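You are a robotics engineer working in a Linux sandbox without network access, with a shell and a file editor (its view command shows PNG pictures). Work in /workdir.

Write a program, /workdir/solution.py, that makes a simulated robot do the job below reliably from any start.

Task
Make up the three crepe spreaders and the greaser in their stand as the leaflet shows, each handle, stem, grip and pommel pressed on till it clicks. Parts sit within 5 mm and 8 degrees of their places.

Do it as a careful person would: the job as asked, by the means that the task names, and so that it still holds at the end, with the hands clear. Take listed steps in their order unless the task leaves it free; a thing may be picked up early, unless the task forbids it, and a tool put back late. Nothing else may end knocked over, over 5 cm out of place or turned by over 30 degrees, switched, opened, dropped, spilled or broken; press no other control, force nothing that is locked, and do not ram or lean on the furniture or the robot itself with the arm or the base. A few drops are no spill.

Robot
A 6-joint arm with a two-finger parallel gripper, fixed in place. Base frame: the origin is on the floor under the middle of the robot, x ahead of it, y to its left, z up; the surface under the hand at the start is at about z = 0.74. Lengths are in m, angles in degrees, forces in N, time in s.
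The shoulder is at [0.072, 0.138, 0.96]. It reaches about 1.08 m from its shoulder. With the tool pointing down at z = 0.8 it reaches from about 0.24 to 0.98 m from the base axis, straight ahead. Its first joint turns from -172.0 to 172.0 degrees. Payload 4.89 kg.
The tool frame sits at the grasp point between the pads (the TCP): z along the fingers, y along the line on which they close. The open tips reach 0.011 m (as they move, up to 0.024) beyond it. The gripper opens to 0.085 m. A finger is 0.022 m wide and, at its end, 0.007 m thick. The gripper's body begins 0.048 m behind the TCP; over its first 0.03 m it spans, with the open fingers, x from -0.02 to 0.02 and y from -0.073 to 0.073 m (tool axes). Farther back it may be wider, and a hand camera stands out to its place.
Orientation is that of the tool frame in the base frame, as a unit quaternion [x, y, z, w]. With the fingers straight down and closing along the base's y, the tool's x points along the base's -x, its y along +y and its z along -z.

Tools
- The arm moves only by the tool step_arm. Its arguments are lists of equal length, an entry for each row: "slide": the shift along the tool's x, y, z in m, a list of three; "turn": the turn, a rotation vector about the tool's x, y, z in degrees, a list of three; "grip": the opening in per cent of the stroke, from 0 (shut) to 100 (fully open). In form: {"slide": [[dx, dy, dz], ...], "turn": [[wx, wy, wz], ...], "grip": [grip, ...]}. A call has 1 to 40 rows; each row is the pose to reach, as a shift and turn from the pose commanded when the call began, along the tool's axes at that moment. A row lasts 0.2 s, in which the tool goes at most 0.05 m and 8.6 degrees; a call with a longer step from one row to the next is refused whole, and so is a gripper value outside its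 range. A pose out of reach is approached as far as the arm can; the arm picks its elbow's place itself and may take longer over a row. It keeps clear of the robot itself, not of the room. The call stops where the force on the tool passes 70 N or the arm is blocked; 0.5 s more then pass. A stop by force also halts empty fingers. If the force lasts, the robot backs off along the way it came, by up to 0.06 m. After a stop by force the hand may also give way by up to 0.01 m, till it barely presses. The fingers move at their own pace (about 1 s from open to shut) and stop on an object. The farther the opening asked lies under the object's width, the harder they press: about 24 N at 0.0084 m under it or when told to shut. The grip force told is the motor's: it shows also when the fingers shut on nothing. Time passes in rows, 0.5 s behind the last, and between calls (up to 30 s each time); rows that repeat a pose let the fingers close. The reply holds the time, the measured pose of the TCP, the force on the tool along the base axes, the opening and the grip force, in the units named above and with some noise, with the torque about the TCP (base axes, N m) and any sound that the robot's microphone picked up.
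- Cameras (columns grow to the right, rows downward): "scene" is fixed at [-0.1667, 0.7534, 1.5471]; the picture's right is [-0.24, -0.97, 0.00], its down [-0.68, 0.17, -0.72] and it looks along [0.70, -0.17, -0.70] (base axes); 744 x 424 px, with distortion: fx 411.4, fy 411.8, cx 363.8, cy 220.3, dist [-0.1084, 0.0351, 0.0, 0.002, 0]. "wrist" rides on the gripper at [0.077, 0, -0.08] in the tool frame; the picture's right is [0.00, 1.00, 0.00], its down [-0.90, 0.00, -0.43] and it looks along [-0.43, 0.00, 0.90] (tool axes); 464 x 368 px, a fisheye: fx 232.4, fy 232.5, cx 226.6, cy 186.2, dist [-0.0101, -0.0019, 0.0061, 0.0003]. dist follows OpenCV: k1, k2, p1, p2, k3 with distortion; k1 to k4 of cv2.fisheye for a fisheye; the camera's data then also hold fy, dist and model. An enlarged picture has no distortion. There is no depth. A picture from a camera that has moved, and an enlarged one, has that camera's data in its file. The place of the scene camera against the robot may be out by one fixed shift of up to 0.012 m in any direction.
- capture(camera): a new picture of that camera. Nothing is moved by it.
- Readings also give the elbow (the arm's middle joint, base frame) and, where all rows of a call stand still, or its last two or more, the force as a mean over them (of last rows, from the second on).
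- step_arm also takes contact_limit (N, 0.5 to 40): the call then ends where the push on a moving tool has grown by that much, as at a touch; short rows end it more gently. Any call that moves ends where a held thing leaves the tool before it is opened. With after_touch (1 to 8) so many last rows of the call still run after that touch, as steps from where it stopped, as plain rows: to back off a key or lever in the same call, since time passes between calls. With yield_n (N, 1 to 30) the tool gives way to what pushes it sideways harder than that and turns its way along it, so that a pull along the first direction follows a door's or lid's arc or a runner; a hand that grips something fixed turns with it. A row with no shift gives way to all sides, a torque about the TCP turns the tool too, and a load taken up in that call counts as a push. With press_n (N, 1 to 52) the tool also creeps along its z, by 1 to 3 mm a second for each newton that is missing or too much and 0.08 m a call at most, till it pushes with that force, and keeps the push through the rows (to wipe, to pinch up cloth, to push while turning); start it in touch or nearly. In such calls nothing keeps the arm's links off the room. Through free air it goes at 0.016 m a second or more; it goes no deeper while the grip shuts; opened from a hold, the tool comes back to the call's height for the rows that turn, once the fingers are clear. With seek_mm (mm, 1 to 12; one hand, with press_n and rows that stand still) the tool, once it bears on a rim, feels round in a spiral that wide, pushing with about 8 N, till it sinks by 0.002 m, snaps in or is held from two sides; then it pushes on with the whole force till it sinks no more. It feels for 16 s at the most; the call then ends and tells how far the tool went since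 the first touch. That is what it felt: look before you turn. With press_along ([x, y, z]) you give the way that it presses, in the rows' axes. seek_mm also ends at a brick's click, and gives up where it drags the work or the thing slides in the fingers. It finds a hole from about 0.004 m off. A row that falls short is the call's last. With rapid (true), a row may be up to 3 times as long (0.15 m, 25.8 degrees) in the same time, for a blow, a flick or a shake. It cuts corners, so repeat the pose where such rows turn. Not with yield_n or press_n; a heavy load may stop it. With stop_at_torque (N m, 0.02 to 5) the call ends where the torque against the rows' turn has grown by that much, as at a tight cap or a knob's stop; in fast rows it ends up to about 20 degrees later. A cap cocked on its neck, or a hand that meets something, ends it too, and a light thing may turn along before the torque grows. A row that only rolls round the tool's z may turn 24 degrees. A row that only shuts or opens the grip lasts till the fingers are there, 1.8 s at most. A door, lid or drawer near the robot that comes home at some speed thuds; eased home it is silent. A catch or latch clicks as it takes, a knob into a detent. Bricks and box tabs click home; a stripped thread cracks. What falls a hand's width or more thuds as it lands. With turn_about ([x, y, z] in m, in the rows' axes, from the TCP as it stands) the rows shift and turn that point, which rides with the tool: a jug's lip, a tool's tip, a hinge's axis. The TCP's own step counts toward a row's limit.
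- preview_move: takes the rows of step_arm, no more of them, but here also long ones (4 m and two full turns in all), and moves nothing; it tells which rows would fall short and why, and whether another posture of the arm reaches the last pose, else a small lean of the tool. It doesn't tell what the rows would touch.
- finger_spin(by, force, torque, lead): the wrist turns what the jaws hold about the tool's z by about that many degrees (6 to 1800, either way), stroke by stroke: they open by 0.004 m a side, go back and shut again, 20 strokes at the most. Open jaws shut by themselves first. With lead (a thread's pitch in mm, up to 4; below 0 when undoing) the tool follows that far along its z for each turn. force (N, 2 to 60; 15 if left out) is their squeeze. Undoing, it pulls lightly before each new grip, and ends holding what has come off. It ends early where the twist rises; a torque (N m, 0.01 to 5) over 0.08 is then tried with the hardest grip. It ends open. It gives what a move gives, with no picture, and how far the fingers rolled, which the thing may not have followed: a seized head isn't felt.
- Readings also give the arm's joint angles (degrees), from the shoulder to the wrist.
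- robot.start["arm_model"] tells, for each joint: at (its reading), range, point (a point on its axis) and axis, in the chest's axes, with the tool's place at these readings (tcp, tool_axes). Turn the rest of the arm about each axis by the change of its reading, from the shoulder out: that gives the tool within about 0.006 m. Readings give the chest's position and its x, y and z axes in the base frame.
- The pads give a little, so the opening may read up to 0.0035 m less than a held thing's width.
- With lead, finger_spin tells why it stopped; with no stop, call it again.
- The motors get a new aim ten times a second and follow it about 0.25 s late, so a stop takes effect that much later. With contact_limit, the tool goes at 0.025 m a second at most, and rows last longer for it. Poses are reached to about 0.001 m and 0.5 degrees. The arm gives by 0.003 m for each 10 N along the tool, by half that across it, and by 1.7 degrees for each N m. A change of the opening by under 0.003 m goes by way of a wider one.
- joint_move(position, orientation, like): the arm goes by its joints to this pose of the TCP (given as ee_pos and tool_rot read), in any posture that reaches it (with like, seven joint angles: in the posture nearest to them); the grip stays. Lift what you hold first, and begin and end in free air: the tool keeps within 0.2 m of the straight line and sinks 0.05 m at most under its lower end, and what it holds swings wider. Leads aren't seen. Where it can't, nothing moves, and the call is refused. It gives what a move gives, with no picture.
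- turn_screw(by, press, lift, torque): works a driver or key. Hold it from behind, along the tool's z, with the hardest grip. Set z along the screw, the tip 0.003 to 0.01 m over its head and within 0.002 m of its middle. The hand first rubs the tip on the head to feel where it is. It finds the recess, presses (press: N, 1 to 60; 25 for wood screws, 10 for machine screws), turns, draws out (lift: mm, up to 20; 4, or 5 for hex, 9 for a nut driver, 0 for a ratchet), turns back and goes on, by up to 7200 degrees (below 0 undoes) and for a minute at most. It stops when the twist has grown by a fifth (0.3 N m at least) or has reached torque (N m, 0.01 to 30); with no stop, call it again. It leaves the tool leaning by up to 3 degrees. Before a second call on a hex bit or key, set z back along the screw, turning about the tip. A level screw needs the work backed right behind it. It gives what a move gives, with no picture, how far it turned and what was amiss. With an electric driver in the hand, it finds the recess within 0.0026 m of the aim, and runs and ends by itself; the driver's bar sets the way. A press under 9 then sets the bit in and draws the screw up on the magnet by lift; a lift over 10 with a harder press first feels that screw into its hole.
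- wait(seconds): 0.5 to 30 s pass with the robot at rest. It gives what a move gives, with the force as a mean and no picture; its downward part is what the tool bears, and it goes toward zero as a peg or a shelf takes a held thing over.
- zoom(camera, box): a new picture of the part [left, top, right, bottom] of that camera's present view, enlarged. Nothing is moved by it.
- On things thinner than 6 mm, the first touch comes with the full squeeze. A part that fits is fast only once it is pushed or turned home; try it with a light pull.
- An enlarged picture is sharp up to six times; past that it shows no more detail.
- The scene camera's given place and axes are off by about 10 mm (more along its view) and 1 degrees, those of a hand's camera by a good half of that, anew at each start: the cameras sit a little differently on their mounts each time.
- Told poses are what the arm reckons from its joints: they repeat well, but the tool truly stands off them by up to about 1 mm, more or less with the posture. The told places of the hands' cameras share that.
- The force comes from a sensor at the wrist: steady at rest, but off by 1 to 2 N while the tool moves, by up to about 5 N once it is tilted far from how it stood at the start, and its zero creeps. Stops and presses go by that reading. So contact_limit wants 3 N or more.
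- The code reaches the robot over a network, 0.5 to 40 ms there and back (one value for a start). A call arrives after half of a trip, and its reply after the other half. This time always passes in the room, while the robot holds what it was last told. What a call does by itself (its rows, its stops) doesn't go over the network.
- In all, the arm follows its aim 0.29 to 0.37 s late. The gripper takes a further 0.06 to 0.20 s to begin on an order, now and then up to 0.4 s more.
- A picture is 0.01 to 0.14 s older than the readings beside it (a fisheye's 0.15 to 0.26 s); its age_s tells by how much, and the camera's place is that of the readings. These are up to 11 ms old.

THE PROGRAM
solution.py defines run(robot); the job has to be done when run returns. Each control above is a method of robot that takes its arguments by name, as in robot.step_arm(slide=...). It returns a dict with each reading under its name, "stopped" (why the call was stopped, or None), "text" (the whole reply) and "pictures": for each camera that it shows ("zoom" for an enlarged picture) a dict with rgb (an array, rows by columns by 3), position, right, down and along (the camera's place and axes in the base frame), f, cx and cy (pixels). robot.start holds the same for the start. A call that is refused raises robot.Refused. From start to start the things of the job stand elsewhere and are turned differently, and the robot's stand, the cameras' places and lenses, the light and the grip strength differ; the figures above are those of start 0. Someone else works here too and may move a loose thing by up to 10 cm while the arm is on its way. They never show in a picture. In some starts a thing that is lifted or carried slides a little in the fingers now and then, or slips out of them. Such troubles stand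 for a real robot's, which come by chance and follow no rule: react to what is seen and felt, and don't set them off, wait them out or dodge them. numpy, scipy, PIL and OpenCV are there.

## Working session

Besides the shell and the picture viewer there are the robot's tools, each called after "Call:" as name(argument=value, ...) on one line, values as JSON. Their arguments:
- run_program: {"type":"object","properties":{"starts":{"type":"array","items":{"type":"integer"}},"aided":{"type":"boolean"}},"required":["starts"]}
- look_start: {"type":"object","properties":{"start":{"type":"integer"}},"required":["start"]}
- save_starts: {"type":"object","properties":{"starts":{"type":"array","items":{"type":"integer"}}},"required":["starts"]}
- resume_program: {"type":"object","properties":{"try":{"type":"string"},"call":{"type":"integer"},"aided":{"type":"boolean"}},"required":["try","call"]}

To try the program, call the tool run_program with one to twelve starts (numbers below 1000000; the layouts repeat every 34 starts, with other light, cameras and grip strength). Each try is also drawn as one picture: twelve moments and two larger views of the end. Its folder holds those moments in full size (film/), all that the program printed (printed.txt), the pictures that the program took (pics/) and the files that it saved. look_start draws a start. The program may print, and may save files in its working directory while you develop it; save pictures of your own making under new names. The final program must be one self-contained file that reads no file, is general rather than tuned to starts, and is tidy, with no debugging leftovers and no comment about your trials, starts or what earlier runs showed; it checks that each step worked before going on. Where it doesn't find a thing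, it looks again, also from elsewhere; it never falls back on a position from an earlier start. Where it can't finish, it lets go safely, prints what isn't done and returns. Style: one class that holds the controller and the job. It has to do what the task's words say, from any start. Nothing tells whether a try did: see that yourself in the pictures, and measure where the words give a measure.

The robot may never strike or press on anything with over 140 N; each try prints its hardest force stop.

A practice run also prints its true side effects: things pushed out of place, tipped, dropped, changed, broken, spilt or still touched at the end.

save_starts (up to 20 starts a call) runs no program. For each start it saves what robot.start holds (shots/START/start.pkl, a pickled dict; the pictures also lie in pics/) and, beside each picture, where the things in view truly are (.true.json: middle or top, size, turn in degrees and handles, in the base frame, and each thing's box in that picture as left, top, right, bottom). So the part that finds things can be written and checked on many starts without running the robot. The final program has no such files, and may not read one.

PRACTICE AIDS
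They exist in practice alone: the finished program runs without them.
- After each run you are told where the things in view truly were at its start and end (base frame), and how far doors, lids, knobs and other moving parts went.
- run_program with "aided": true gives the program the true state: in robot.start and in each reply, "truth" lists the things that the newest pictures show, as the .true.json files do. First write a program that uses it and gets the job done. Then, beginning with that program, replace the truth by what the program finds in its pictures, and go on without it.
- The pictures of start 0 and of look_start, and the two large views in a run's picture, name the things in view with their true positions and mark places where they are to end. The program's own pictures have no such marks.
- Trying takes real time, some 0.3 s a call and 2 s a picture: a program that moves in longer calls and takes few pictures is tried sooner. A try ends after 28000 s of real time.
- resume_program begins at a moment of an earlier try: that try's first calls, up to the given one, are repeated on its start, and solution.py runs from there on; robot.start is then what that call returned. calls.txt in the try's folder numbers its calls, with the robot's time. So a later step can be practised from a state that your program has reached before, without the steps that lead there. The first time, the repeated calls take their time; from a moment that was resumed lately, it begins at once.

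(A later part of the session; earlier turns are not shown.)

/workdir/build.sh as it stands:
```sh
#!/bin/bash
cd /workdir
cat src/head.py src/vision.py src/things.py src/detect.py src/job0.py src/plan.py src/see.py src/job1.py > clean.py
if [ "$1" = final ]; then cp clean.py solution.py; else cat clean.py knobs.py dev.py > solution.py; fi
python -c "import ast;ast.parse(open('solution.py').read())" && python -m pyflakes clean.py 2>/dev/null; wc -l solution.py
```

```bash
cd /workdir && cat src/see.py
```

```text
    # ------------------------------------------------------------ looking

    def view_of(self, picture):
        """A picture of the hand's camera, with the corrected place of that camera and a mask of the hand."""
        rgb = picture['rgb'].astype(np.float32)
        self.T = place_of(picture) @ np.linalg.inv(self.lens)
        if self.table is None:
            self.table = table_tint(rgb)
        view = NS(told=place_of(picture), T=place_of(picture) @ self.mount, f=picture['f'], dist=None, rgb=rgb,
                  centre=np.array([picture['cx'], picture['cy']]), table=self.table, tint=None)
        hand = [cloud for play in (-0.003, 0.002) for cloud in hand_clouds(np.clip(self.width + play, 0, STROKE))]
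        view.hand = paint(view, [carry(self.T, cloud) for cloud in hand], 2)
        return view

    def look(self, points, margin):
        """An enlarged picture of the hand's camera that takes in some points with a margin (m)."""
        q = carry(np.linalg.inv(self.T @ self.lens @ self.mount), np.reshape(points, (-1, 3)))
        depth = np.maximum(q[:, 2:], 0.3 * np.linalg.norm(q, axis=1)[:, None])
        low, high = ((q[:, :2] - margin) / depth).min(0), ((q[:, :2] + margin) / depth).max(0)
        spare = np.maximum(0.12 - (high - low) / 2, 0)
        low, high = np.clip(low - spare, -1.1, 0.7), np.clip(high + spare, -0.7, 1.1)
        boxes = []
        for corners in (np.array([low, high]), np.array([[low[0], high[1]], [high[0], low[1]]])):
            r = np.linalg.norm(corners, axis=1)[:, None] + 1e-9
            uv = corners / r * np.arctan(r) * self.fisheye['f'] + [self.fisheye['cx'], self.fisheye['cy']]
            boxes.append(np.clip([uv.min(0), uv.max(0)], 0, self.fisheye['rgb'].shape[1::-1]))
        box = min(boxes, key=lambda corners: np.ptp(corners, axis=0).max())
        reply = self.robot.zoom(camera='wrist', box=[int(v) for v in box.ravel()])
        return self.view_of(reply['pictures']['zoom'])

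    def azimuth(self, point):
        return np.degrees(np.arctan2(point[1] - self.arm.pivot[1], point[0] - self.arm.pivot[0]))

    def spot(self, azimuth, radius):
        return np.r_[(self.arm.pivot + turn(UP, azimuth)[:, 0] * radius)[:2], self.table_z]

    def open_table(self, point, radius):
        """The share of a ring round a point that has been seen as table top."""
        ring = np.r_[point[:2], self.table_z] + turn(UP, np.arange(0, 360, 30))[:, :, 0] * radius
        return np.any([sample(top, project(view, ring)) > 0.5 for view, top in self.overviews], 0).mean()

    def face(self, point, distance, headings, slopes):
        """Brings the camera to look at a point from the first free one of some sides; tells whether it got there."""
        for slope, heading in product(slopes, headings):
            R, opening = tool_axes(heading, slope - 12), None if self.held else STROKE
            pose = frame(point - tool_axes(heading, slope)[:, 2] * distance - R @ self.lens[:3, 3], R)
            if self.room(pose[None], self.balls(opening), self.solids())[0] > 0.015 and self.travel(pose, opening):
                return True
        return False

    def over_stand(self, thing, T):
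        """Whether all of a thing is over the stand's top."""
        corners = carry(np.linalg.inv(self.stand.T) @ T, thing.cloud)
        return thing is not self.stand and bool((abs(corners[:, :2]) < self.stand.cloud.max(0)[:2]).all())

    def over_rack(self, thing, T):
        """Whether a thing stands in the rack or lies on it."""
        if thing is self.rack or self.rack.T is None:
            return False
        middle = carry(np.linalg.inv(self.rack.T) @ T, thing.middle)
        return bool((abs(middle[:2]) < self.rack.cloud.max(0)[:2] + 0.005).all())

    def floor_of(self, thing, T=None):
        """The height below which a thing may be sunk in what it stands in."""
        T, on = thing.T if T is None else T, thing.on
        if on is None and self.over_stand(thing, T):
            on = self.stand
        if on is None or on.T is None or thing.kind in ('grip', 'pommel'):
            return -np.inf
        return min(carry(on.T, UP * on.height)[2] + 0.001, carry(T, thing.cloud)[:, 2].max() - 0.005)

    def covers(self, view, thing, T):
        """The pieces of other things that may hide a thing in a picture."""
        foot = max(self.floor_of(thing, T), carry(T, thing.cloud)[:, 2].min())
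        far = np.linalg.norm(carry(T, thing.middle)[:2] - view.T[:2, 3])
        pieces = clouds_of(self.held, self.T @ self.hold) if self.held not in (None, thing) else []
        for other in self.things:
            flush = thing.kind == 'puck' and other.on is thing
            if other.T is not None and not flush and not any(other is skip for skip in (thing, thing.on, self.held)):
                nearer = np.linalg.norm(carry(other.T, other.middle)[:2] - view.T[:2, 3]) < far + 0.005
                for cloud in clouds_of(other, floor=self.floor_of(other)):
                    if cloud[:, 2].max() > foot + 0.002 and (nearer or cloud[:, 2].min() > foot + 0.005):
                        pieces.append(cloud)
        return pieces

    def blends(self, thing):
        """The pieces of other things against which a wooden part's edges cannot be told."""
        if thing.colour != 'wood':
            return []
        return [cloud for other in self.things if other.colour == 'wood' and other.T is not None
                and other is not thing for cloud in clouds_of(other, floor=self.floor_of(other))]

    def hiders(self, view, thing, T):
        """The pieces of other things that hide a thing's edges; the rack's wood is darker than the parts'."""
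        return self.covers(view, thing, T) + ([] if self.over_rack(thing, T) else self.blends(thing))

    def shift(self, thing, T):
        """Notes a new pose of a thing, and of all that it bears."""
        for other in self.things:
            if other.on is thing and other.T is not None and thing.T is not None:
                self.shift(other, T @ np.linalg.inv(thing.T) @ other.T)
        thing.T = T

    def examine(self, view, thing, T, reach, rise=0.0003, lean=0.2):
        """Fits a thing that stands near T, and rates the fit."""
        covers, floor = self.covers(view, thing, T), self.floor_of(thing, T)
        unclear = covers + self.blends(thing)
        spin = 0 if thing.round and abs(T[2, 2]) > 0.98 else np.degrees(reach / min(0.07, 0.7 * np.ptp(thing.cloud)))
        about = frame(T[:3, 3]) if thing.on is not None else None
        result = fit([(view, self.hiders(view, thing, T))], thing, T, [reach, reach, rise, lean, lean, spin], reach,
                     floor, about)
        result.fill, result.shown = agreement(view, thing, result.T, unclear, floor)
        if result.shown < 0.3 and result.count > 80 and self.over_rack(thing, T):
            result.fill, result.shown = result.share - 0.3, 0.3
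        result.hole = hollow(view, thing, result.T, unclear) if result.shown else 0.0
        if result.shown and thing.on is not None and thing.on.hole:
            result.hole = -max(hollow(view, thing.on, thing.on.T, covers), 0)
        least = 0.8 if thing is self.stand else 0.4 if thing.colour == 'steel' and thing.on is None else 0.55
        result.good = result.share > least and result.count > 40 and (result.fill > 0.3 or thing.on is not None)
        return result

    def measure(self, thing, view=None, reach=0.005, **slack):
        """Looks at a thing where it is believed to be and notes its pose; tells whether it was there."""
        view = view or self.look(np.concatenate(clouds_of(thing, floor=self.floor_of(thing))), 0.012)
        for span in (reach, 2.5 * reach):
            result = self.examine(view, thing, thing.T, span, **slack)
            if result.good:
                self.shift(thing, result.T)
                return True
        return False

    # ------------------------------------------------------------ finding things

    def guess_stand(self):
        """Where the fixed camera sees the stand, or None."""
        picture = self.robot.capture(camera='scene')['pictures']['scene']
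        rgb = picture['rgb'].astype(np.float32)
        view = NS(T=place_of(picture), f=picture['f'], centre=np.array([picture['cx'], picture['cy']]), rgb=rgb,
                  dist=picture['dist'], table=table_tint(rgb), hand=np.zeros(rgb.shape[:2], np.uint8), tint=None)
        T = spot_stand(view, self.arm.pivot, 1.1, self.table_z) if view.table is not None else None
        return None if T is None else T[:3, 3]

    def find_stand(self):
        guesses = [self.guess_stand()] + [self.spot(azimuth, 0.65) for azimuth in (0, 30, -30, 60, -60, 90, -90)]
        for point in guesses:
            if point is None or not self.face(point, 0.52, [self.azimuth(point)], (15, 25, 35)):
                continue
            view = self.look(point, 0.3)
            T = spot_stand(view, point, 0.3, self.table_z) if view.table is not None else None
            if T is not None:
                angles = yaw_of(T) + np.add.outer([0, 180], np.arange(-12, 13, 3)).ravel()
                T = match_stand(view, T[:3, 3], 0.04, self.table_z, angles)
            if T is not None:
                self.shift(self.stand, T)
                if self.measure(self.stand, self.look(carry(T, self.stand.cloud), 0.02), rise=0.02, lean=2):
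                    T = self.stand.T
                    self.shift(self.stand, frame([*T[:2, 3], self.table_z], turn(UP, yaw_of(T))))
                    return
        raise RuntimeError('the stand was not found')

    def find_leaflet(self):
        """Finds the leaflet, which is the one tall thing in the hand's way."""
        for side in (0, 25, -25):
            azimuth = self.azimuth(self.stand.T[:3, 3]) + side
            point = self.spot(azimuth, 0.98) + UP * 0.08
            if not self.face(point, 0.72, [azimuth], (48, 40)):
                continue
            view = self.look(point, 0.45)
            T = match_leaflet(view, point, 0.4, self.table_z, azimuth)
            if T is not None:
                results = [fit([(view, [])], self.leaflet, T @ frame([shift, 0, 0]), [0.02, 0.02, 0.01, 1, 1, 5], 0.02)
                           for shift in (0, -0.04, 0.04, -0.08, 0.08)]
                best = max(results, key=lambda result: result.share)
                if best.share > 0.6:
                    self.leaflet.T = frame([*best.T[:2, 3], self.table_z], turn(UP, yaw_of(best.T)))
                    return
        raise RuntimeError('the leaflet was not found')

    def calibrate(self):
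        """Finds how the hand's camera really sits, from views of the stand from all round."""
        stand, sights = self.stand, []
        centre = carry(stand.T, UP * STAND_TOP)
        sides = [(0, 38, 0.36), (75, 30, 0.34), (140, 12, 0.3), (0, 12, 0.46), (-140, 12, 0.3), (-75, 30, 0.34),
                 (0, 12, 0.31), (40, 20, 0.4), (-40, 20, 0.4), (100, 12, 0.33), (-100, 12, 0.33)]
        for heading, slope, far in sides:
            if len(sights) == 7:
                break
            if not self.face(centre, far, self.azimuth(centre) + heading * np.array([1, 0.85]), (slope, slope - 8)):
                continue
            view = self.look(carry(stand.T, stand.cloud), 0.02)
            T = match_stand(view, centre, 0.05, self.table_z, yaw_of(stand.T) + np.arange(-4, 5, 2))
            result = fit([(view, [])], stand, T, [0.01, 0.01, 0.02, 2, 2, 3], 0.008) if T is not None else None
            if result and result.share > 0.55:
                found = edges(view, stand, result.T, 0.001, view.hand)
                sights.append((view, carry(np.linalg.inv(result.T), found.points[found.good]),
                               found.at[found.good], found.normals[found.good]))
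        if len(sights) < 4:
            raise RuntimeError('the stand was not seen well enough to gauge the camera')

        def poses(x):
            return nudged(np.eye(4), x[:6], np.zeros(3)), nudged(stand.T, np.r_[x[6:9], 0, 0, x[9]], stand.T[:3, 3])

        def misfit(x):
            mount, T = poses(x)
            errors = [x / [0.02, 0.02, 0.02, 0.03, 0.03, 0.03, 0.1, 0.1, 0.001, 0.3]]
            for view, points, at, normals in sights:
                view.T = view.told @ mount
                errors.append(((project(view, carry(T, points)) - at) * normals).sum(1))
            return np.concatenate(errors)

        x = least_squares(misfit, np.zeros(10), loss='soft_l1', f_scale=0.5, x_scale=1e-3).x
        self.mount, stand.T = poses(x)
        self.table_z = stand.T[2, 3]

    def loose(self):
        """The things that stand free on the table, or have yet to be found."""
        return [thing for thing in [self.rack] + self.parts if thing.on is None and thing is not self.held]

    def forget(self, thing, doubts=1):
        """Notes that a thing is not where it was believed to be; from two doubts on, it may also have fallen over."""
        thing.last_seen = carry(thing.T, thing.middle)
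        thing.doubts += doubts
        for other in self.things:
            if other.on is thing:
                other.T, other.last_seen = None, thing.last_seen
        thing.T, thing.on, thing.home = None, None, False

    def accounted(self, view, colour=None):
        """The mask of the hand and of the known things but the stand; or of those that can pass for a colour."""
        alike = GREYS if colour in GREYS else (colour,)
        known = [thing for thing in self.things if thing.T is not None and thing is not self.held
                 and thing is not self.stand and (colour is None or thing.colour in alike or thing is self.leaflet)]
        clouds = [cloud for thing in known for cloud in clouds_of(thing, floor=self.floor_of(thing))]
        return paint(view, clouds, 2) | view.hand

    def strange(self, view, colour):
        """Marks the colour wherever no known thing accounts for it."""
        image = colour_map(view, colour)
        if colour == 'steel':
            # The stand's sheen passes for dull steel.
            image = np.where(paint(view, clouds_of(self.stand), 2), colour_map(view, 'pale'), image)
        known = self.accounted(view, colour)
        if colour == 'wood' and self.rack.T is not None:
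            # A part that lies on the rack is lighter than the rack's top.
            top = paint(view, clouds_of(self.rack, floor=self.table_z + self.rack.height - 0.002), -2) > 0
            shade = view.tint[..., 2]
            if top.any():
                racked = paint(view, [cloud for part in self.parts if part.on is self.rack and part.T is not None
                                      for cloud in clouds_of(part)], 3)
                known[top & (shade > np.median(shade[top]) + 0.2) & (racked + view.hand == 0)] = 0
        return image * (1 - known)

    def patches(self, view, sought):
        """Each strange patch of colour on the table: which of the sought things it may be, and its corners."""
        known = paint(view, [cloud for thing in self.things if thing.T is not None and thing is not self.leaflet
                             for cloud in clouds_of(thing)], 2)
        backdrop = np.maximum(colour_map(view, 'table'), known)
        for colour in dict.fromkeys(thing.colour for thing in sought):
            for blob in sorted(blobs(self.strange(view, colour) > 0.5), key=lambda blob: -blob.area):
                rows, columns = np.nonzero(blob.mask)
                points = np.array([ground(view, pixel, self.table_z + 0.018)
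                                   for pixel in product((columns.min(), columns.max()), (rows.min(), rows.max()))])
                size = np.sqrt(blob.area) * np.linalg.norm(points.mean(0) - view.T[:3, 3]) / view.f
                things = [thing for thing in sought if thing.colour == colour and 0.5 < size / thing.size < 3.2]
                border = (cv2.dilate(blob.mask.astype(np.uint8), np.ones((13, 13))) > blob.mask) & (view.hand == 0)
                if not things or backdrop[border].mean() < 0.5 or self.strange(view, colour)[blob.mask].mean() < 0.4:
                    continue
                first = things[0]
                if first.kind in ('grip', 'pommel', 'puck'):
                    T = frame(ground(view, blob.middle, self.table_z + first.middle[2]) - first.middle)
                    if agreement(view, first, T)[0] < (0.3 if first.T is None else 0.5):
                        continue
                yield things, points, blob.mask[[0, -1]].any() or blob.mask[:, [0, -1]].any()

    def notice(self, view):
        """Brings what is known of the things that stand on the table in line with a wide picture."""
        for thing in self.loose():
            if thing.T is not None:
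                fill, shown = agreement(view, thing, thing.T, self.covers(view, thing, thing.T))
                if shown > 0.6 and fill < 0.25:
                    self.forget(thing)
        standing = [thing for thing in self.loose()
                    if thing is self.rack or (thing.doubts < 2 and not rack_seats(thing))]
        for things, points, cut in self.patches(view, standing):
            self.identify(self.look(points, 0.1 if cut else 0.025), things, points)

    def identify(self, view, things, points):
        """Finds out which things stand upright in a patch of colour between some points, and where."""
        centre, radius = points.mean(0), np.ptp(points[:, :2], axis=0).max() / 2
        while things:
            results = []
            for thing in things:
                T = self.guess(view, thing, centre, radius)
                result = None if T is None else self.examine(view, thing, T, 0.006)
                least = 0.55 if thing.kind in ('pommel', 'rack') else 0.72
                if result and result.share > least and result.fill > 0.55 and result.shown > 0.8 and result.hole >= 0:
                    results.append((result.share + result.fill + result.hole, thing, result.T))
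            if not results:
                return
            _, thing, T = max(results, key=lambda result: result[0])
            self.shift(thing, T)
            things = [other for other in things if other is not thing]

    def guess(self, view, thing, centre, radius):
        """Roughly where near centre a thing stands upright, or None."""
        image = self.strange(view, thing.colour)
        if thing is self.rack:
            image = np.maximum(image, self.strange(view, 'steel'))
        if not thing.round:
            return match_box(view, image, thing, centre, radius, self.table_z)
        found = blobs(cv2.morphologyEx(image, cv2.MORPH_CLOSE, np.ones((5, 5))) > 0.5)
        places = [ground(view, blob.middle, self.table_z + thing.middle[2])
                  for blob in sorted(found, key=lambda blob: -blob.area)]
        return next((frame(place - thing.middle) for place in places
                     if np.linalg.norm(place - centre) < radius + 0.02), None)

    def read_rack(self):
        """Looks at the rack from the side to tell which handle stands in which hole."""
        rack = self.rack
        racked = [part for part in self.parts if part.on is rack]
        centre = carry(rack.T, UP * 0.07)
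        sides = sorted(yaw_of(rack.T) + np.array([90, -90, 60, -60, 120, -120]),
                       key=lambda heading: abs(wrap(heading - self.azimuth(centre))))
        for side in sides:
            if all(part.T is not None for part in racked):
                return
            if not self.face(centre, 0.42, [side], (45, 35, 25)):
                continue
            view = self.look(carry(rack.T, np.r_[rack.cloud, [UP * 0.2]]), 0.02)
            looks = [self.examine(view, rack, rack.T @ frame(X * shift), 0.004) for shift in np.linspace(-0.024, 0.024, 7)]
            rack.T = max(looks, key=lambda look: look.share).T
            layouts = []
            for T, seats in product(rack.T @ SPINS[[0, 24]], product(*map(rack_seats, racked))):
                if len({seat[0, 3] for seat in seats}) == len(seats):
                    fills = [agreement(view, part, T @ seat, (), T[2, 3] + rack.height)[0]
                             for part, seat in zip(racked, seats)]
                    layouts.append((sum(fills), T, seats))
            _, rack.T, seats = max(layouts, key=lambda layout: layout[0])
            for part, seat in zip(racked, seats):
                part.T = rack.T @ seat
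            for part in [part for part in racked if not self.measure(part, view, 0.002, lean=3)]:
                part.T = None
        for part in racked:
            if part.T is None:
                part.on = None

    def seats_for(self, part):
        """The free seats that a part can stand in, its own first: each with the thing that it belongs to."""
        seats = [(part.base, self.seat_of(part))] if part.base is self.stand or part.base.home else []
        taken = [other.T[:2, 3] for other in self.parts if other.on is self.rack and other.T is not None]
        for T in [self.rack.T @ seat for seat in rack_seats(part) if self.rack.T is not None]:
            if all(np.linalg.norm(T[:2, 3] - place) > 0.02 for place in taken):
                seats.append((self.rack, T))
        return seats

    def settled(self, part, T):
        """What a part that is seen at T stands in (None: nothing), and its pose set true to what it rests on."""
        for on, seat in self.seats_for(part):
            off = T[:3, 3] - seat[:3, 3]
            if lean_of(T) < 12 and np.hypot(*off[:2]) < 0.007 and -0.005 < off[2] < part.depth - 0.004:
                return on, raised(T, -min(off[2], 0) if on is part.base else -off[2])
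        R, middle = squared(part, T[:3, :3]), carry(T, part.middle)
        poses = [resting(part, R, np.r_[middle[:2], self.table_z + z])
                 for z in (0, self.rack.height if self.over_rack(part, T) else STAND_TOP)]
        near = [pose for pose in poses if abs(carry(pose, part.middle)[2] - middle[2]) < 0.004]
        return None, near[0] if near else frame(middle - R @ part.middle, R)

    def study(self, parts, points):
        """Looks at a patch from several sides to find out which part it is and how it lies."""
        if not parts:
            return
        centre = points.mean(0)
        margin = max(np.ptp(part.cloud) for part in parts) / 2 + 0.03
        views = []
        for turned, slope in ((130, 36), (65, 40), (0, 14), (0, 46), (-65, 40), (-130, 36)):
            if self.face(centre, 0.42, self.azimuth(centre) + turned + np.array([0, -20, 20]), (slope, slope - 12)):
                views.append(self.look(np.r_[points, [centre + UP * margin]], margin))
        if len(views) > 2:
            self.recognise(parts, views, centre, np.ptp(points[:, :2], axis=0).max() / 2)

    def likely_poses(self, part, views, centre, radius):
        """Poses that a part near centre may have: as its patches suggest, at rest in the same place, or in a seat."""
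        sights = [(view, self.strange(view, part.colour), self.accounted(view)) for view in views]
        matches = match_solid(sights, part, centre, radius, self.table_z)
        poses = [T @ nudged(np.eye(4), np.r_[UP * shift, X * flip], part.middle) for T in matches for flip in (0, np.pi)
                 for shift in ((0, -0.012, 0.012) if rack_seats(part) else (0,))]
        middle = carry(matches[0], part.middle)
        for R in part.rests if part.round and part.kind != 'handle' else []:
            for heading in (0,) if abs(R[2, 2]) > 0.99 else range(0, 360, 20):
                poses.append(frame(middle - turn(UP, heading) @ R @ part.middle, turn(UP, heading) @ R))
        return poses + [raised(T, rise) for _, T in self.seats_for(part) for rise in (0, 0.005)
                        if np.linalg.norm((T[:3, 3] - centre)[:2]) < radius + 0.04]

    def recognise(self, parts, views, centre, radius):
        """Notes which of some parts the pictures show near centre, if any, and how it lies."""
        results = []
        for part in parts:
            for T in self.likely_poses(part, views, centre, radius):
                part.on, T = self.settled(part, T)
                T = fit([(view, self.hiders(view, part, T)) for view in views], part, T, [0.005] * 3 + [15] * 3, 0.004,
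                        self.floor_of(part, T)).T
                part.on, T = self.settled(part, T)
                looks = [self.examine(view, part, T, 0.0015) for view in views]
                share, fill, hole = np.average([(look.share, look.fill, look.hole) for look in looks], 0,
                                               [look.count * (look.shown > 0) + 1e-6 for look in looks])
                value = share + fill + hole / 2
                if share > 0.45 and fill > 0.4 and value > 1 and sum(look.count for look in looks) > 100:
                    results.append((value + 4 * np.ptp(part.cloud) + 0.15 * (part.on is not None), part, part.on, T))
                part.on = None
        if results:
            _, part, part.on, part.T = max(results, key=lambda result: result[0])

    def survey(self, wanted, near=None):
        """Looks over the table, from other sides too, till the wanted things are found."""
        middle = self.azimuth(self.stand.T[:3, 3])
        spots = [self.spot(middle + side, radius) for side, radius in
                 ((30, 0.58), (28, 0.86), (0, 0.86), (-28, 0.86), (-30, 0.58), (0, 0.45))]
        sights = []
        if near is not None:
            spots.sort(key=lambda spot: np.linalg.norm(spot - near))
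            sights = [(np.r_[near[:2], self.table_z], turned) for turned in (0, 60)]
        for point, turned in sights + [(spot, turned) for turned in (0, 70, -70) for spot in spots]:
            if all(thing.T is not None for thing in wanted):
                return
            if not self.face(point, 0.5, self.azimuth(point) + turned * np.array([1, 0.5]), (15, 25, 35, 5)):
                continue
            view = self.look(point, 0.28)
            self.overviews.append((view, colour_map(view, 'table')))
            self.notice(view)
            if self.rack.T is not None:
                self.read_rack()
            lost = [part for part in self.parts if part.T is None and (near is not None or turned)]
            leads = sorted(self.patches(view, lost), key=lambda lead: np.linalg.norm(lead[1].mean(0) - point))
            for parts, points, _ in leads:
                self.study([part for part in parts if part.T is None and part.on is None], points)
        missing = [thing.name for thing in wanted if thing.T is None]
        if missing:
            raise RuntimeError('not found: ' + ', '.join(missing))

    def search(self, part):
        """Finds a part again that has been lost: first where it was last seen, then everywhere."""
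        if part.T is None and part.on is None and part.doubts > 1:
            self.study([part], np.r_[part.last_seen[:2], self.table_z + 0.04] + np.outer([-0.05, 0.05], [1, 1, 0]))
        self.survey([part], part.last_seen)
```

```bash
cd /workdir && cat src/job1.py
```

```text
    # ------------------------------------------------------------ picking and placing

    def free_spots(self, part):
        """Some places on the table where there is room to set a part down, the nearest first."""
        middle = self.azimuth(self.stand.T[:3, 3])
        span, others = np.ptp(part.cloud) / 2 + 0.04, self.solids({part.name: None})
        spots = [self.spot(middle + side, radius) for side in range(-50, 51, 5) for radius in np.arange(0.45, 0.86, 0.05)]
        spots = [spot for spot in spots if self.open_table(spot, span) == 1 and gap_to(others, spot[None], span) > 0.01]
        chosen = []
        for spot in sorted(spots, key=lambda spot: np.linalg.norm(spot - part.T[:3, 3])):
            if all(np.linalg.norm(spot - other) > 0.09 for other in chosen):
                chosen.append(spot)
        return chosen[:8]

    def rests_for(self, part):
        """Poses at which a part can be left for a while, each with what it then stands in."""
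        yield from ((on, T) for on, T in self.seats_for(part) if on is self.rack)
        for R, spot in product(part.rests, self.free_spots(part)):
            for heading in (0,) if part.round and abs(R[2, 2]) > 0.99 else (180, 0, 90, -90, 135, -135, 45, -45):
                yield None, resting(part, turn(UP, self.azimuth(spot) + heading) @ R, spot)

    def choose_move(self, part):
        """How to take a part to its seat; or, where no one grasp serves, to a rest on the way there; or None."""
        seat, self.stances = self.seat_of(part), {}
        # The lean of a ball in the fingers is hard to see, so it is gripped squarely if it can be.
        awkward = AWKWARD / 2 if part.kind == 'pommel' else AWKWARD
        for daring, limit, onward in ((0.0, awkward, True), (0.002, awkward, True), (0.002, np.inf, True),
                                      (0.002, np.inf, False), (0.006, np.inf, False)):
            plan = self.plan_move(part, part.T, seat, daring, limit)
            if plan:
                return plan, None
            for on, T in self.rests_for(part):
                plan = self.plan_move(part, part.T, T, daring)
                if plan and (self.plan_move(part, T, seat, daring, limit) if onward else apart(part.T, T)[0] > 0.05):
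                    return plan, (on, T)
        return None, None

    def pick(self, part, plan):
        """Grips a part as planned and lifts it; tells whether it is held."""
        if not self.travel(raised(plan.pick, HOVER), plan.opening):
            return False
        believed = part.T
        self.notice(self.look(carry(part.T, part.middle), 0.13))
        if part.T is None:
            return False
        if not (self.measure(part, reach=0.002, lean=5) if part.on else self.measure(part)):
            self.forget(part.on if part.on is self.rack else part)
            return False
        pose = part.T @ np.linalg.inv(believed) @ plan.pick
        way = np.stack([raised(pose, rise) for rise in np.linspace(0, HOVER, 5)])
        gap = self.room(way, hand_balls(plan.opening, tip_reach(plan.width)), self.solids(), False).min()
        if apart(plan.pick, pose)[0] > 0.015 or gap < -plan.daring - 0.002:
            return False
        self.settle(raised(pose, HOVER), 0.0015)
        self.slide(pose, 0.005, contact_limit=5)
        if apart(self.T, pose)[0] < 0.004:
            self.settle(pose, 0.0007)
            self.fingers(0.0)
            if LEAST_SPAN * plan.width < self.width < plan.width + 0.003:
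                self.held, self.hold, self.span, part.on = part, np.linalg.inv(self.T) @ part.T, plan.width, None
                self.slide(raised(self.T, HOVER), 0.01, rest=1)
                return True
            self.fingers(plan.opening)
        self.slide(raised(pose, HOVER), 0.01)
        self.forget(part.on if part.on is self.rack else part)
        return False

    def gauge_hold(self):
        """Sees how the part sits in the fingers now; tells whether that could be seen."""
        part, T = self.held, self.T @ self.hold
        view = self.look(carry(T, part.cloud), 0.015)
        pads = self.T @ frame([0, 0, tip_reach(self.span) - PAD_DEPTH])
        model = squashed(part, self.hold, self.width)
        best = NS(share=0.0)
        for reach, swing, drop in ((0.002, 1, 0), (0.005, 4, 0), (0.005, 4, 0.008), (0.005, 4, -0.008),
                                   (0.012, 12, 0), (0.006, 6, 0.016), (0.006, 6, -0.016)):
            result = fit([(view, self.blends(part))], model, raised(T, -drop), [reach, 0.0005, reach, 0.5, swing, 0.5],
                         reach, about=pads)
            if result.count > 30 and 1 - result.share < 0.6 * (1 - best.share):
                best = result
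            if best.share > 0.9:
                break
        if best.share < 0.65:
            return False
        self.hold, part.T = np.linalg.inv(self.T) @ best.T, best.T
        return True

    def put_pose(self, goal, daring):
        """The tool pose that brings the held part to a goal, or None."""
        solids = self.solids() + solids_of(self.held, goal)
        return self.stance(self.held, goal, np.linalg.inv(self.hold), self.span, solids, daring)[0]

    def aim(self, near, goal):
        """The tool pose close to near that brings the held part exactly to the goal."""
        spin = yaw_of(np.linalg.inv(goal) @ near @ self.hold)
        spin = spin if self.held.round else 180 * round(spin / 180)
        return goal @ frame(R=turn(UP, spin)) @ np.linalg.inv(self.hold)

    def viewpoints(self, put):
        """Poses over the seat from which both the held part and the place where it goes in show well, best first."""
        part = self.held
        mouth = carry(self.seat_of(part), mouth_of(part))
        lens = self.lens @ self.mount
        view = NS(T=lens, f=200, centre=np.array([220, 220]), dist=None, rgb=np.zeros((440, 440)))
        clear = 1 - paint(view, hand_clouds(self.span) + clouds_of(part, self.hold), 2)
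        ends = project(view, carry(self.hold, UP * [[0], [0.01], [0.03], [part.height + 0.005]]))
        ahead, aside = np.cross(put[:3, 1], UP), put[:3, 1]
        shifts = np.array([ahead * a + aside * b + UP * (part.depth + c) for a in (0, -0.02, 0.02, -0.04, 0.04)
                           for b in (0, -0.03, 0.03) for c in (0.02, 0.035, 0.05)])
        poses = np.stack([frame(shift) @ put for shift in shifts])
        cost = np.linalg.norm(shifts - shifts[0], axis=1) * 5
        for k, pose in enumerate(poses):
            view.T = pose @ lens
            cost[k] -= sample(clear, project(view, mouth)).mean()
            if part.kind == 'handle':
                cost[k] += sample(paint(view, self.blends(part), 9), ends).mean()
            if part.kind == 'grip':
                cost[k] += sample(paint(view, self.blends(part.base), 3), project(view, mouth)).mean()
        balls, solids = self.balls(), self.solids()
        halfway = np.stack([frame(shift * [0.5, 0.5, 1]) @ put for shift in shifts])
        gap = np.min([self.room(way, balls, solids) for way in (poses, halfway)]
                     + [self.room(raised(poses, rise), balls, solids, False) for rise in (0.03, 0.06)], 0)
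        order = np.argsort(cost + np.maximum(0.015 - gap, 0) * 50)
        return [*poses[order[gap[order] > 0.004][:3]], raised(put, HOVER)]

    def release(self, T, on):
        """Lets go of the held part, which stands at T in the thing on, and lifts the hand."""
        part = self.held
        self.fingers(self.span + FINGER_GAP)
        self.held, part.T, part.on = None, T, on
        self.slide(raised(self.T, HOVER), 0.01, rest=1)

    def insert(self, part):
        """Takes the held part to its seat and works it in; tells whether it is in."""
        unseen = 0
        for ahead, aside, spin in np.multiply(PROBES, (0.002, 0.0012, 0.7) if part.kind == 'bar' else (0.003, 0.002, 0)):
            put = self.put_pose(self.seat_of(part), 0.003)
            if put is None or not any(self.travel(pose) for pose in self.viewpoints(put)):
                return False
            unseen += not self.gauge_hold()
            if unseen > 3:
                return False
            self.measure_base(part)
            goal = self.aim(put, self.seat_of(part))
            if apart(put, goal)[0] > 0.012:
                continue
            shift = np.cross(put[:3, 1], UP) * ahead + put[:3, 1] * aside
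            goal = nudged(goal, np.r_[shift, UP * np.radians(spin)], goal[:3, 3])
            self.slide(raised(goal, self.T[2, 3] - goal[2, 3]), 0.015)
            self.settle(raised(goal, part.depth + 0.009))
            if self.press(part, goal):
                return True
            self.slide(raised(goal, part.depth + 0.02), 0.005)
        return False

    def measure_base(self, part):
        """Sees where the thing is that a part goes into or onto; failing that, where the stand is."""
        base = part.base
        mouth = carry(self.seat_of(part), mouth_of(part))
        if base.kind == 'handle':
            view = self.look(carry(base.T, UP * [[base.height], [base.height - 0.05]]), 0.02)
            seen = self.measure(base, view, 0.001, lean=1)
        else:
            seen = base is not self.stand and self.measure(base.base if base.kind == 'stem' else base, reach=0.002)
        mouth[:, 2] = self.table_z + STAND_TOP
        return seen or any(self.measure(self.stand, self.look(mouth, margin), 0.003) for margin in (0.06, 0.2))

    def press(self, part, goal):
        """Lowers the held part into its seat and pushes ever harder till it clicks; tells whether it has gone in."""
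        clicks, shorts = self.clicks, []
        for force in (4, 9, 22) if part.clicks else (4, 4):
            stopped = not self.slide(raised(goal, -0.002 - force / 2500), 0.0015, contact_limit=force)
            shorts.append(self.T[2, 3] - goal[2, 3])
            part.home = self.clicks > clicks and shorts[-1] < 0.004
            if self.clicks > clicks or (not part.clicks and shorts[-1] < 0.003):
                return True
            # A part that has entered sinks as the push grows; one that bears on a rim does not.
            if force == 9 and not (stopped and shorts[0] - shorts[1] > 0.0025):
                return self.sticks(part)
        return part.clicks or shorts[-1] < part.depth / 2

    def sticks(self, part):
        """Lifts the held part a little to see whether its base comes along; if so, sets both down again."""
        root, start = part.base, self.T
        while root.base is not self.stand:
            root = root.base
        self.settle(raised(start, 0.009), 0.001)
        view = self.look(carry(root.T, root.cloud), 0.02)
        still, lifted = (self.examine(view, root, raised(root.T, rise), 0.001, rise=0.001) for rise in (0, 0.007))
        if lifted.share < still.share + 0.15:
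            return False
        self.slide(raised(start, -0.004), 0.0015, contact_limit=9)
        return True

    def push(self, part, force):
        """Presses on the top of a part in its seat with the shut fingers; tells whether it is down."""
        seat, clicks = self.seat_of(part), self.clicks
        high = max(part.T[2, 3] - seat[2, 3], 0.006) + 0.012
        solids = self.solids({part.name: seat})
        for tilt in sorted(TILTS[abs(TILTS) < 65], key=abs):
            tips = frame(UP * part.height, tool_axes(0, tilt)) @ frame([-np.sign(tilt) * PAD_HALF, 0, -tip_reach(0)])
            pose, _ = self.stance(part, seat, raised(tips, 0.006), 0.0, solids)
            if pose is not None and self.travel(raised(pose, HOVER), 0.0):
                break
        else:
            return False
        pose = raised(pose, -0.006)
        self.settle(raised(pose, high), 0.0006)
        self.slide(raised(pose, -0.005), 0.0015, contact_limit=4)
        proud = self.T[2, 3] - pose[2, 3]
        self.slide(raised(pose, -0.004 - force / 2500), 0.0015, contact_limit=force)
        self.slide(raised(pose, HOVER), 0.01, rest=1)
        return self.clicks > clicks or abs(proud) < 0.002

    def sits(self, part):
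        """Sees whether a part that does not click is down in its seat."""
        seat = self.seat_of(part)
        if not self.measure(part, reach=0.002, rise=0.003, lean=3):
            return False
        if np.linalg.norm(seat[:3, 3] - part.T[:3, 3]) > 0.004 or lean_of(part.T) > 3:
            return False
        part.T = frame([*part.T[:2, 3], seat[2, 3]], turn(UP, yaw_of(part.T)))
        return True

    def confirm(self, part):
        """Checks that a part in its seat is home, and pushes it home if it is not."""
        if part.clicks:
            part.home = part.home or self.push(part, 36)
            part.T = self.seat_of(part)
        else:
            part.home = self.sits(part) or (self.push(part, 6) and self.sits(part))
        if not part.home:
            self.forget(part, 2)
        return part.home

    def set_down(self, on, goal):
        """Sets the held part down on the table or in the rack; tells whether it did."""
        part, put = self.held, self.put_pose(goal, 0.007)
        if put is None or not self.travel(raised(put, HOVER)):
            return False
        self.gauge_hold()
        if on is not None:
            goal = np.linalg.inv(on.T) @ goal
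            self.measure(on, reach=0.002)
            goal = on.T @ goal
        put = self.aim(put, goal)
        self.settle(raised(put, 0.01 if on is None else 0.035), 0.0007)
        self.slide(raised(put, -0.004), 0.0015, contact_limit=4)
        if self.T[2, 3] > put[2, 3] + 0.008:
            self.slide(raised(put, HOVER), 0.01)
            return False
        self.release(put @ self.hold, on)
        # It may tip or roll as it is let go.
        self.forget(part, 2)
        return True

    def put_aside(self):
        """Frees the hand of a part that it cannot seat as it holds it."""
        part = self.held
        as_held = [(None, resting(part, (self.T @ self.hold)[:3, :3], spot)) for spot in self.free_spots(part)]
        for on, T in [*self.rests_for(part), *as_held]:
            if self.set_down(on, T):
                return
        raise RuntimeError('there is no place to set a part down')

    def ways_out(self, part):
        """Shifts that a part is free to make along what it lies on: first those after which it can be gripped."""
        load, bottom = balls_of(part), carry(part.T, part.cloud)[:, 2].min()
        centres, radii = carry(part.T, load[:, :3]), load[:, 3]
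        walls = [(T, half, radius) for T, half, radius in self.solids({part.name: None})
                 if T[2, 3] + abs(T[2, :3]) @ half > bottom + 0.005]
        least = min(gap_to(walls, centres, radii), 0) - 0.003
        axis, ways = part.T[:3, 2 if part.round else 0], []
        headings = [yaw_of(self.stand.T) + angle for angle in range(0, 360, 90)]
        headings += [np.degrees(np.arctan2(axis[1], axis[0])) + angle for angle in range(0, 360, 30)]
        for far, (rank, heading) in product(np.arange(0.03, 0.27, 0.03), enumerate(headings)):
            shift = turn(UP, heading)[:, 0] * far
            path = centres + np.linspace(0, 1, 16)[:, None, None] * shift
            if gap_to(walls, path, radii).min() > least and self.open_table(path[-1].mean(0), 0.2) > 0.4:
                clear = min(np.median(gap_to(walls, path[-1, :, None], radii[:, None])), 0.025)
                ways.append((far - 12 * clear + 0.05 * (rank not in (4, 10)), shift))
        return [shift for _, shift in sorted(ways, key=lambda way: way[0])]

    def plan_shove(self, part, shift):
        """The poses between which the shut fingers can push a part by a shift, or None."""
        cloud, middle = carry(part.T, part.cloud), carry(part.T, part.middle)
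        balls, solids, others = hand_balls(0, tip_reach(0)), self.solids(), self.solids({part.name: None})
        way = shift / np.linalg.norm(shift)
        behind = middle + way * ((cloud - middle) @ way).min()
        behind[2] = max(middle[2] - 0.008, cloud[:, 2].min() + 0.004)
        heading = np.degrees(np.arctan2(way[1], way[0]))
        strokes = []
        for run_up, tilt, side, off in product((0.02, 0.035), (0, 15, -15, 30, -30, 45, 60), (90, -90, 0, 180, 45, -45),
                                               (0, 0.008, -0.008)):
            start = frame(behind - way * run_up + np.cross(UP, way) * off, tool_axes(heading + side, tilt))
            start = raised(start @ frame([0, 0, -tip_reach(0)]), 0.013 * abs(start[2, 0]))
            strokes.append([start, frame(shift + way * 0.012) @ start])
        strokes = np.array(strokes)
        for share, rise in [(0, rise) for rise in np.linspace(0, HOVER, 5)] + [(1, HOVER)] + [
                (share, 0) for share in np.linspace(1, 0.1, 10)]:
            if len(strokes):
                poses = raised(strokes[:, 0] + share * (strokes[:, 1] - strokes[:, 0]), rise)
                strokes = strokes[self.room(poses, balls, others if share else solids) > 0]
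        return strokes[0] if len(strokes) else None

    def shove(self, part):
        """Pushes a part that is hemmed in into the open with the shut fingers; tells whether there was a way to."""
        ways = self.ways_out(part)
        for choosy, shift in product((True, False), ways):
            stroke = self.plan_shove(part, shift)
            if stroke is None or (choosy and not self.plan_move(part, frame(shift) @ part.T, None, 0.0)):
                continue
            if self.travel(raised(stroke[0], HOVER), 0.0):
                if self.slide(stroke[0], 0.005, contact_limit=4):
                    self.slide(stroke[1], 0.003, contact_limit=6)
                self.slide(raised(frame(-0.004 * shift / np.linalg.norm(shift)) @ self.T, HOVER), 0.01)
                self.forget(part, 2)
                return True
        return False

    def fetch(self, part):
        """Picks a part up and takes it to its seat, or to a rest from which it can be seated."""
        plan, rest = self.choose_move(part)
        if part.on is None and (plan is None or plan.daring > 0.002 or part.misses > 1) and self.shove(part):
            part.misses = 0
        elif plan is None:
            self.forget(part)
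        elif not self.pick(part, plan):
            part.misses += 1
        else:
            part.misses = 0
            self.gauge_hold()
            if rest is not None:
                self.set_down(*rest)
            elif self.insert(part):
                self.release(self.seat_of(part), part.base)
            if self.held is not None:
                self.put_aside()

    def install(self, part):
        """Brings a part home, whatever happens to it on the way."""
        for _ in range(14):
            try:
                self.search(part)
                if part.on is part.base and self.confirm(part):
                    return
                self.search(part)
                self.fetch(part)
            except InterruptedError as slip:
                print(slip)
        raise RuntimeError(f'the {part.name} would not go into its place')

    # ------------------------------------------------------------ the job

    def explore(self):
        self.find_stand()
        self.find_leaflet()
        self.unexplored[0][1][2] = 0.2
        self.calibrate()
        self.survey(self.things)
        self.unexplored = []

    def review(self):
        """Looks over the work from several sides, and forgets the parts that are plainly not in their places."""
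        centre = carry(self.stand.T, UP * 0.08)
        fills = {part.name: [] for part in self.parts}
        for turned in (70, -70, 0):
            if self.face(centre, 0.45, self.azimuth(centre) + turned + np.array([0, 20, -20]), (48, 36)):
                view = self.look([carry(part.T, part.middle) for part in self.parts], 0.04)
                self.measure(self.stand, view)
                for part in self.parts:
                    look = self.examine(view, part, part.T, 0.005)
                    if look.share > 0.6 and look.count > 20:
                        fills[part.name].append(1.0)
                    elif look.shown > 0.4:
                        fills[part.name].append(look.fill)
        for part in self.parts[::-1]:
            if max(fills[part.name], default=1) < 0.15 and not any(other.on is part for other in self.parts):
                self.forget(part)

    def withdraw(self):
        """Lowers and lets go of anything that is still held, and takes the hand well away from the work."""
        if self.held is not None:
            self.held = None
            self.slide(raised(self.T, self.table_z - self.T[2, 3]), 0.005, contact_limit=4)
            self.fingers(self.span + FINGER_GAP)
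            self.slide(raised(self.T, HOVER), 0.01)
        point = self.spot(self.azimuth(self.T[:3, 3]), 0.55)
        self.face(point, 0.55, [self.azimuth(point)], (15, 25))

    def assemble(self):
        self.explore()
        for _ in range(3):
            for part in self.parts:
                if not part.home:
                    self.install(part)
            self.review()
            if all(part.home for part in self.parts):
                return

    def run(self):
        for stage in (self.assemble, self.withdraw):
            try:
                stage()
            except Exception as trouble:
                print(f'Stopped: {trouble}.')
        undone = [part.name for part in self.parts if not part.home]
        print('Not in place: ' + ', '.join(undone) + '.' if undone else 'The spreaders and the greaser are made up.')


def run(robot):
    Job(robot).run()
```

```bash
cd /workdir && cat > knobs.py <<'EOF'

PATIENCE, SEED, DROP_ROWS, SKIP = 700, 2, (3, 42), ()
DROPS = dict(bar=0.15, handle=0.25, grip=0.35, puck=0.4, stem=0.4, pommel=0.6)
EOF
./build.sh && rm -rf src_v20 && cp -r src src_v20
```

```text
1988 solution.py
```

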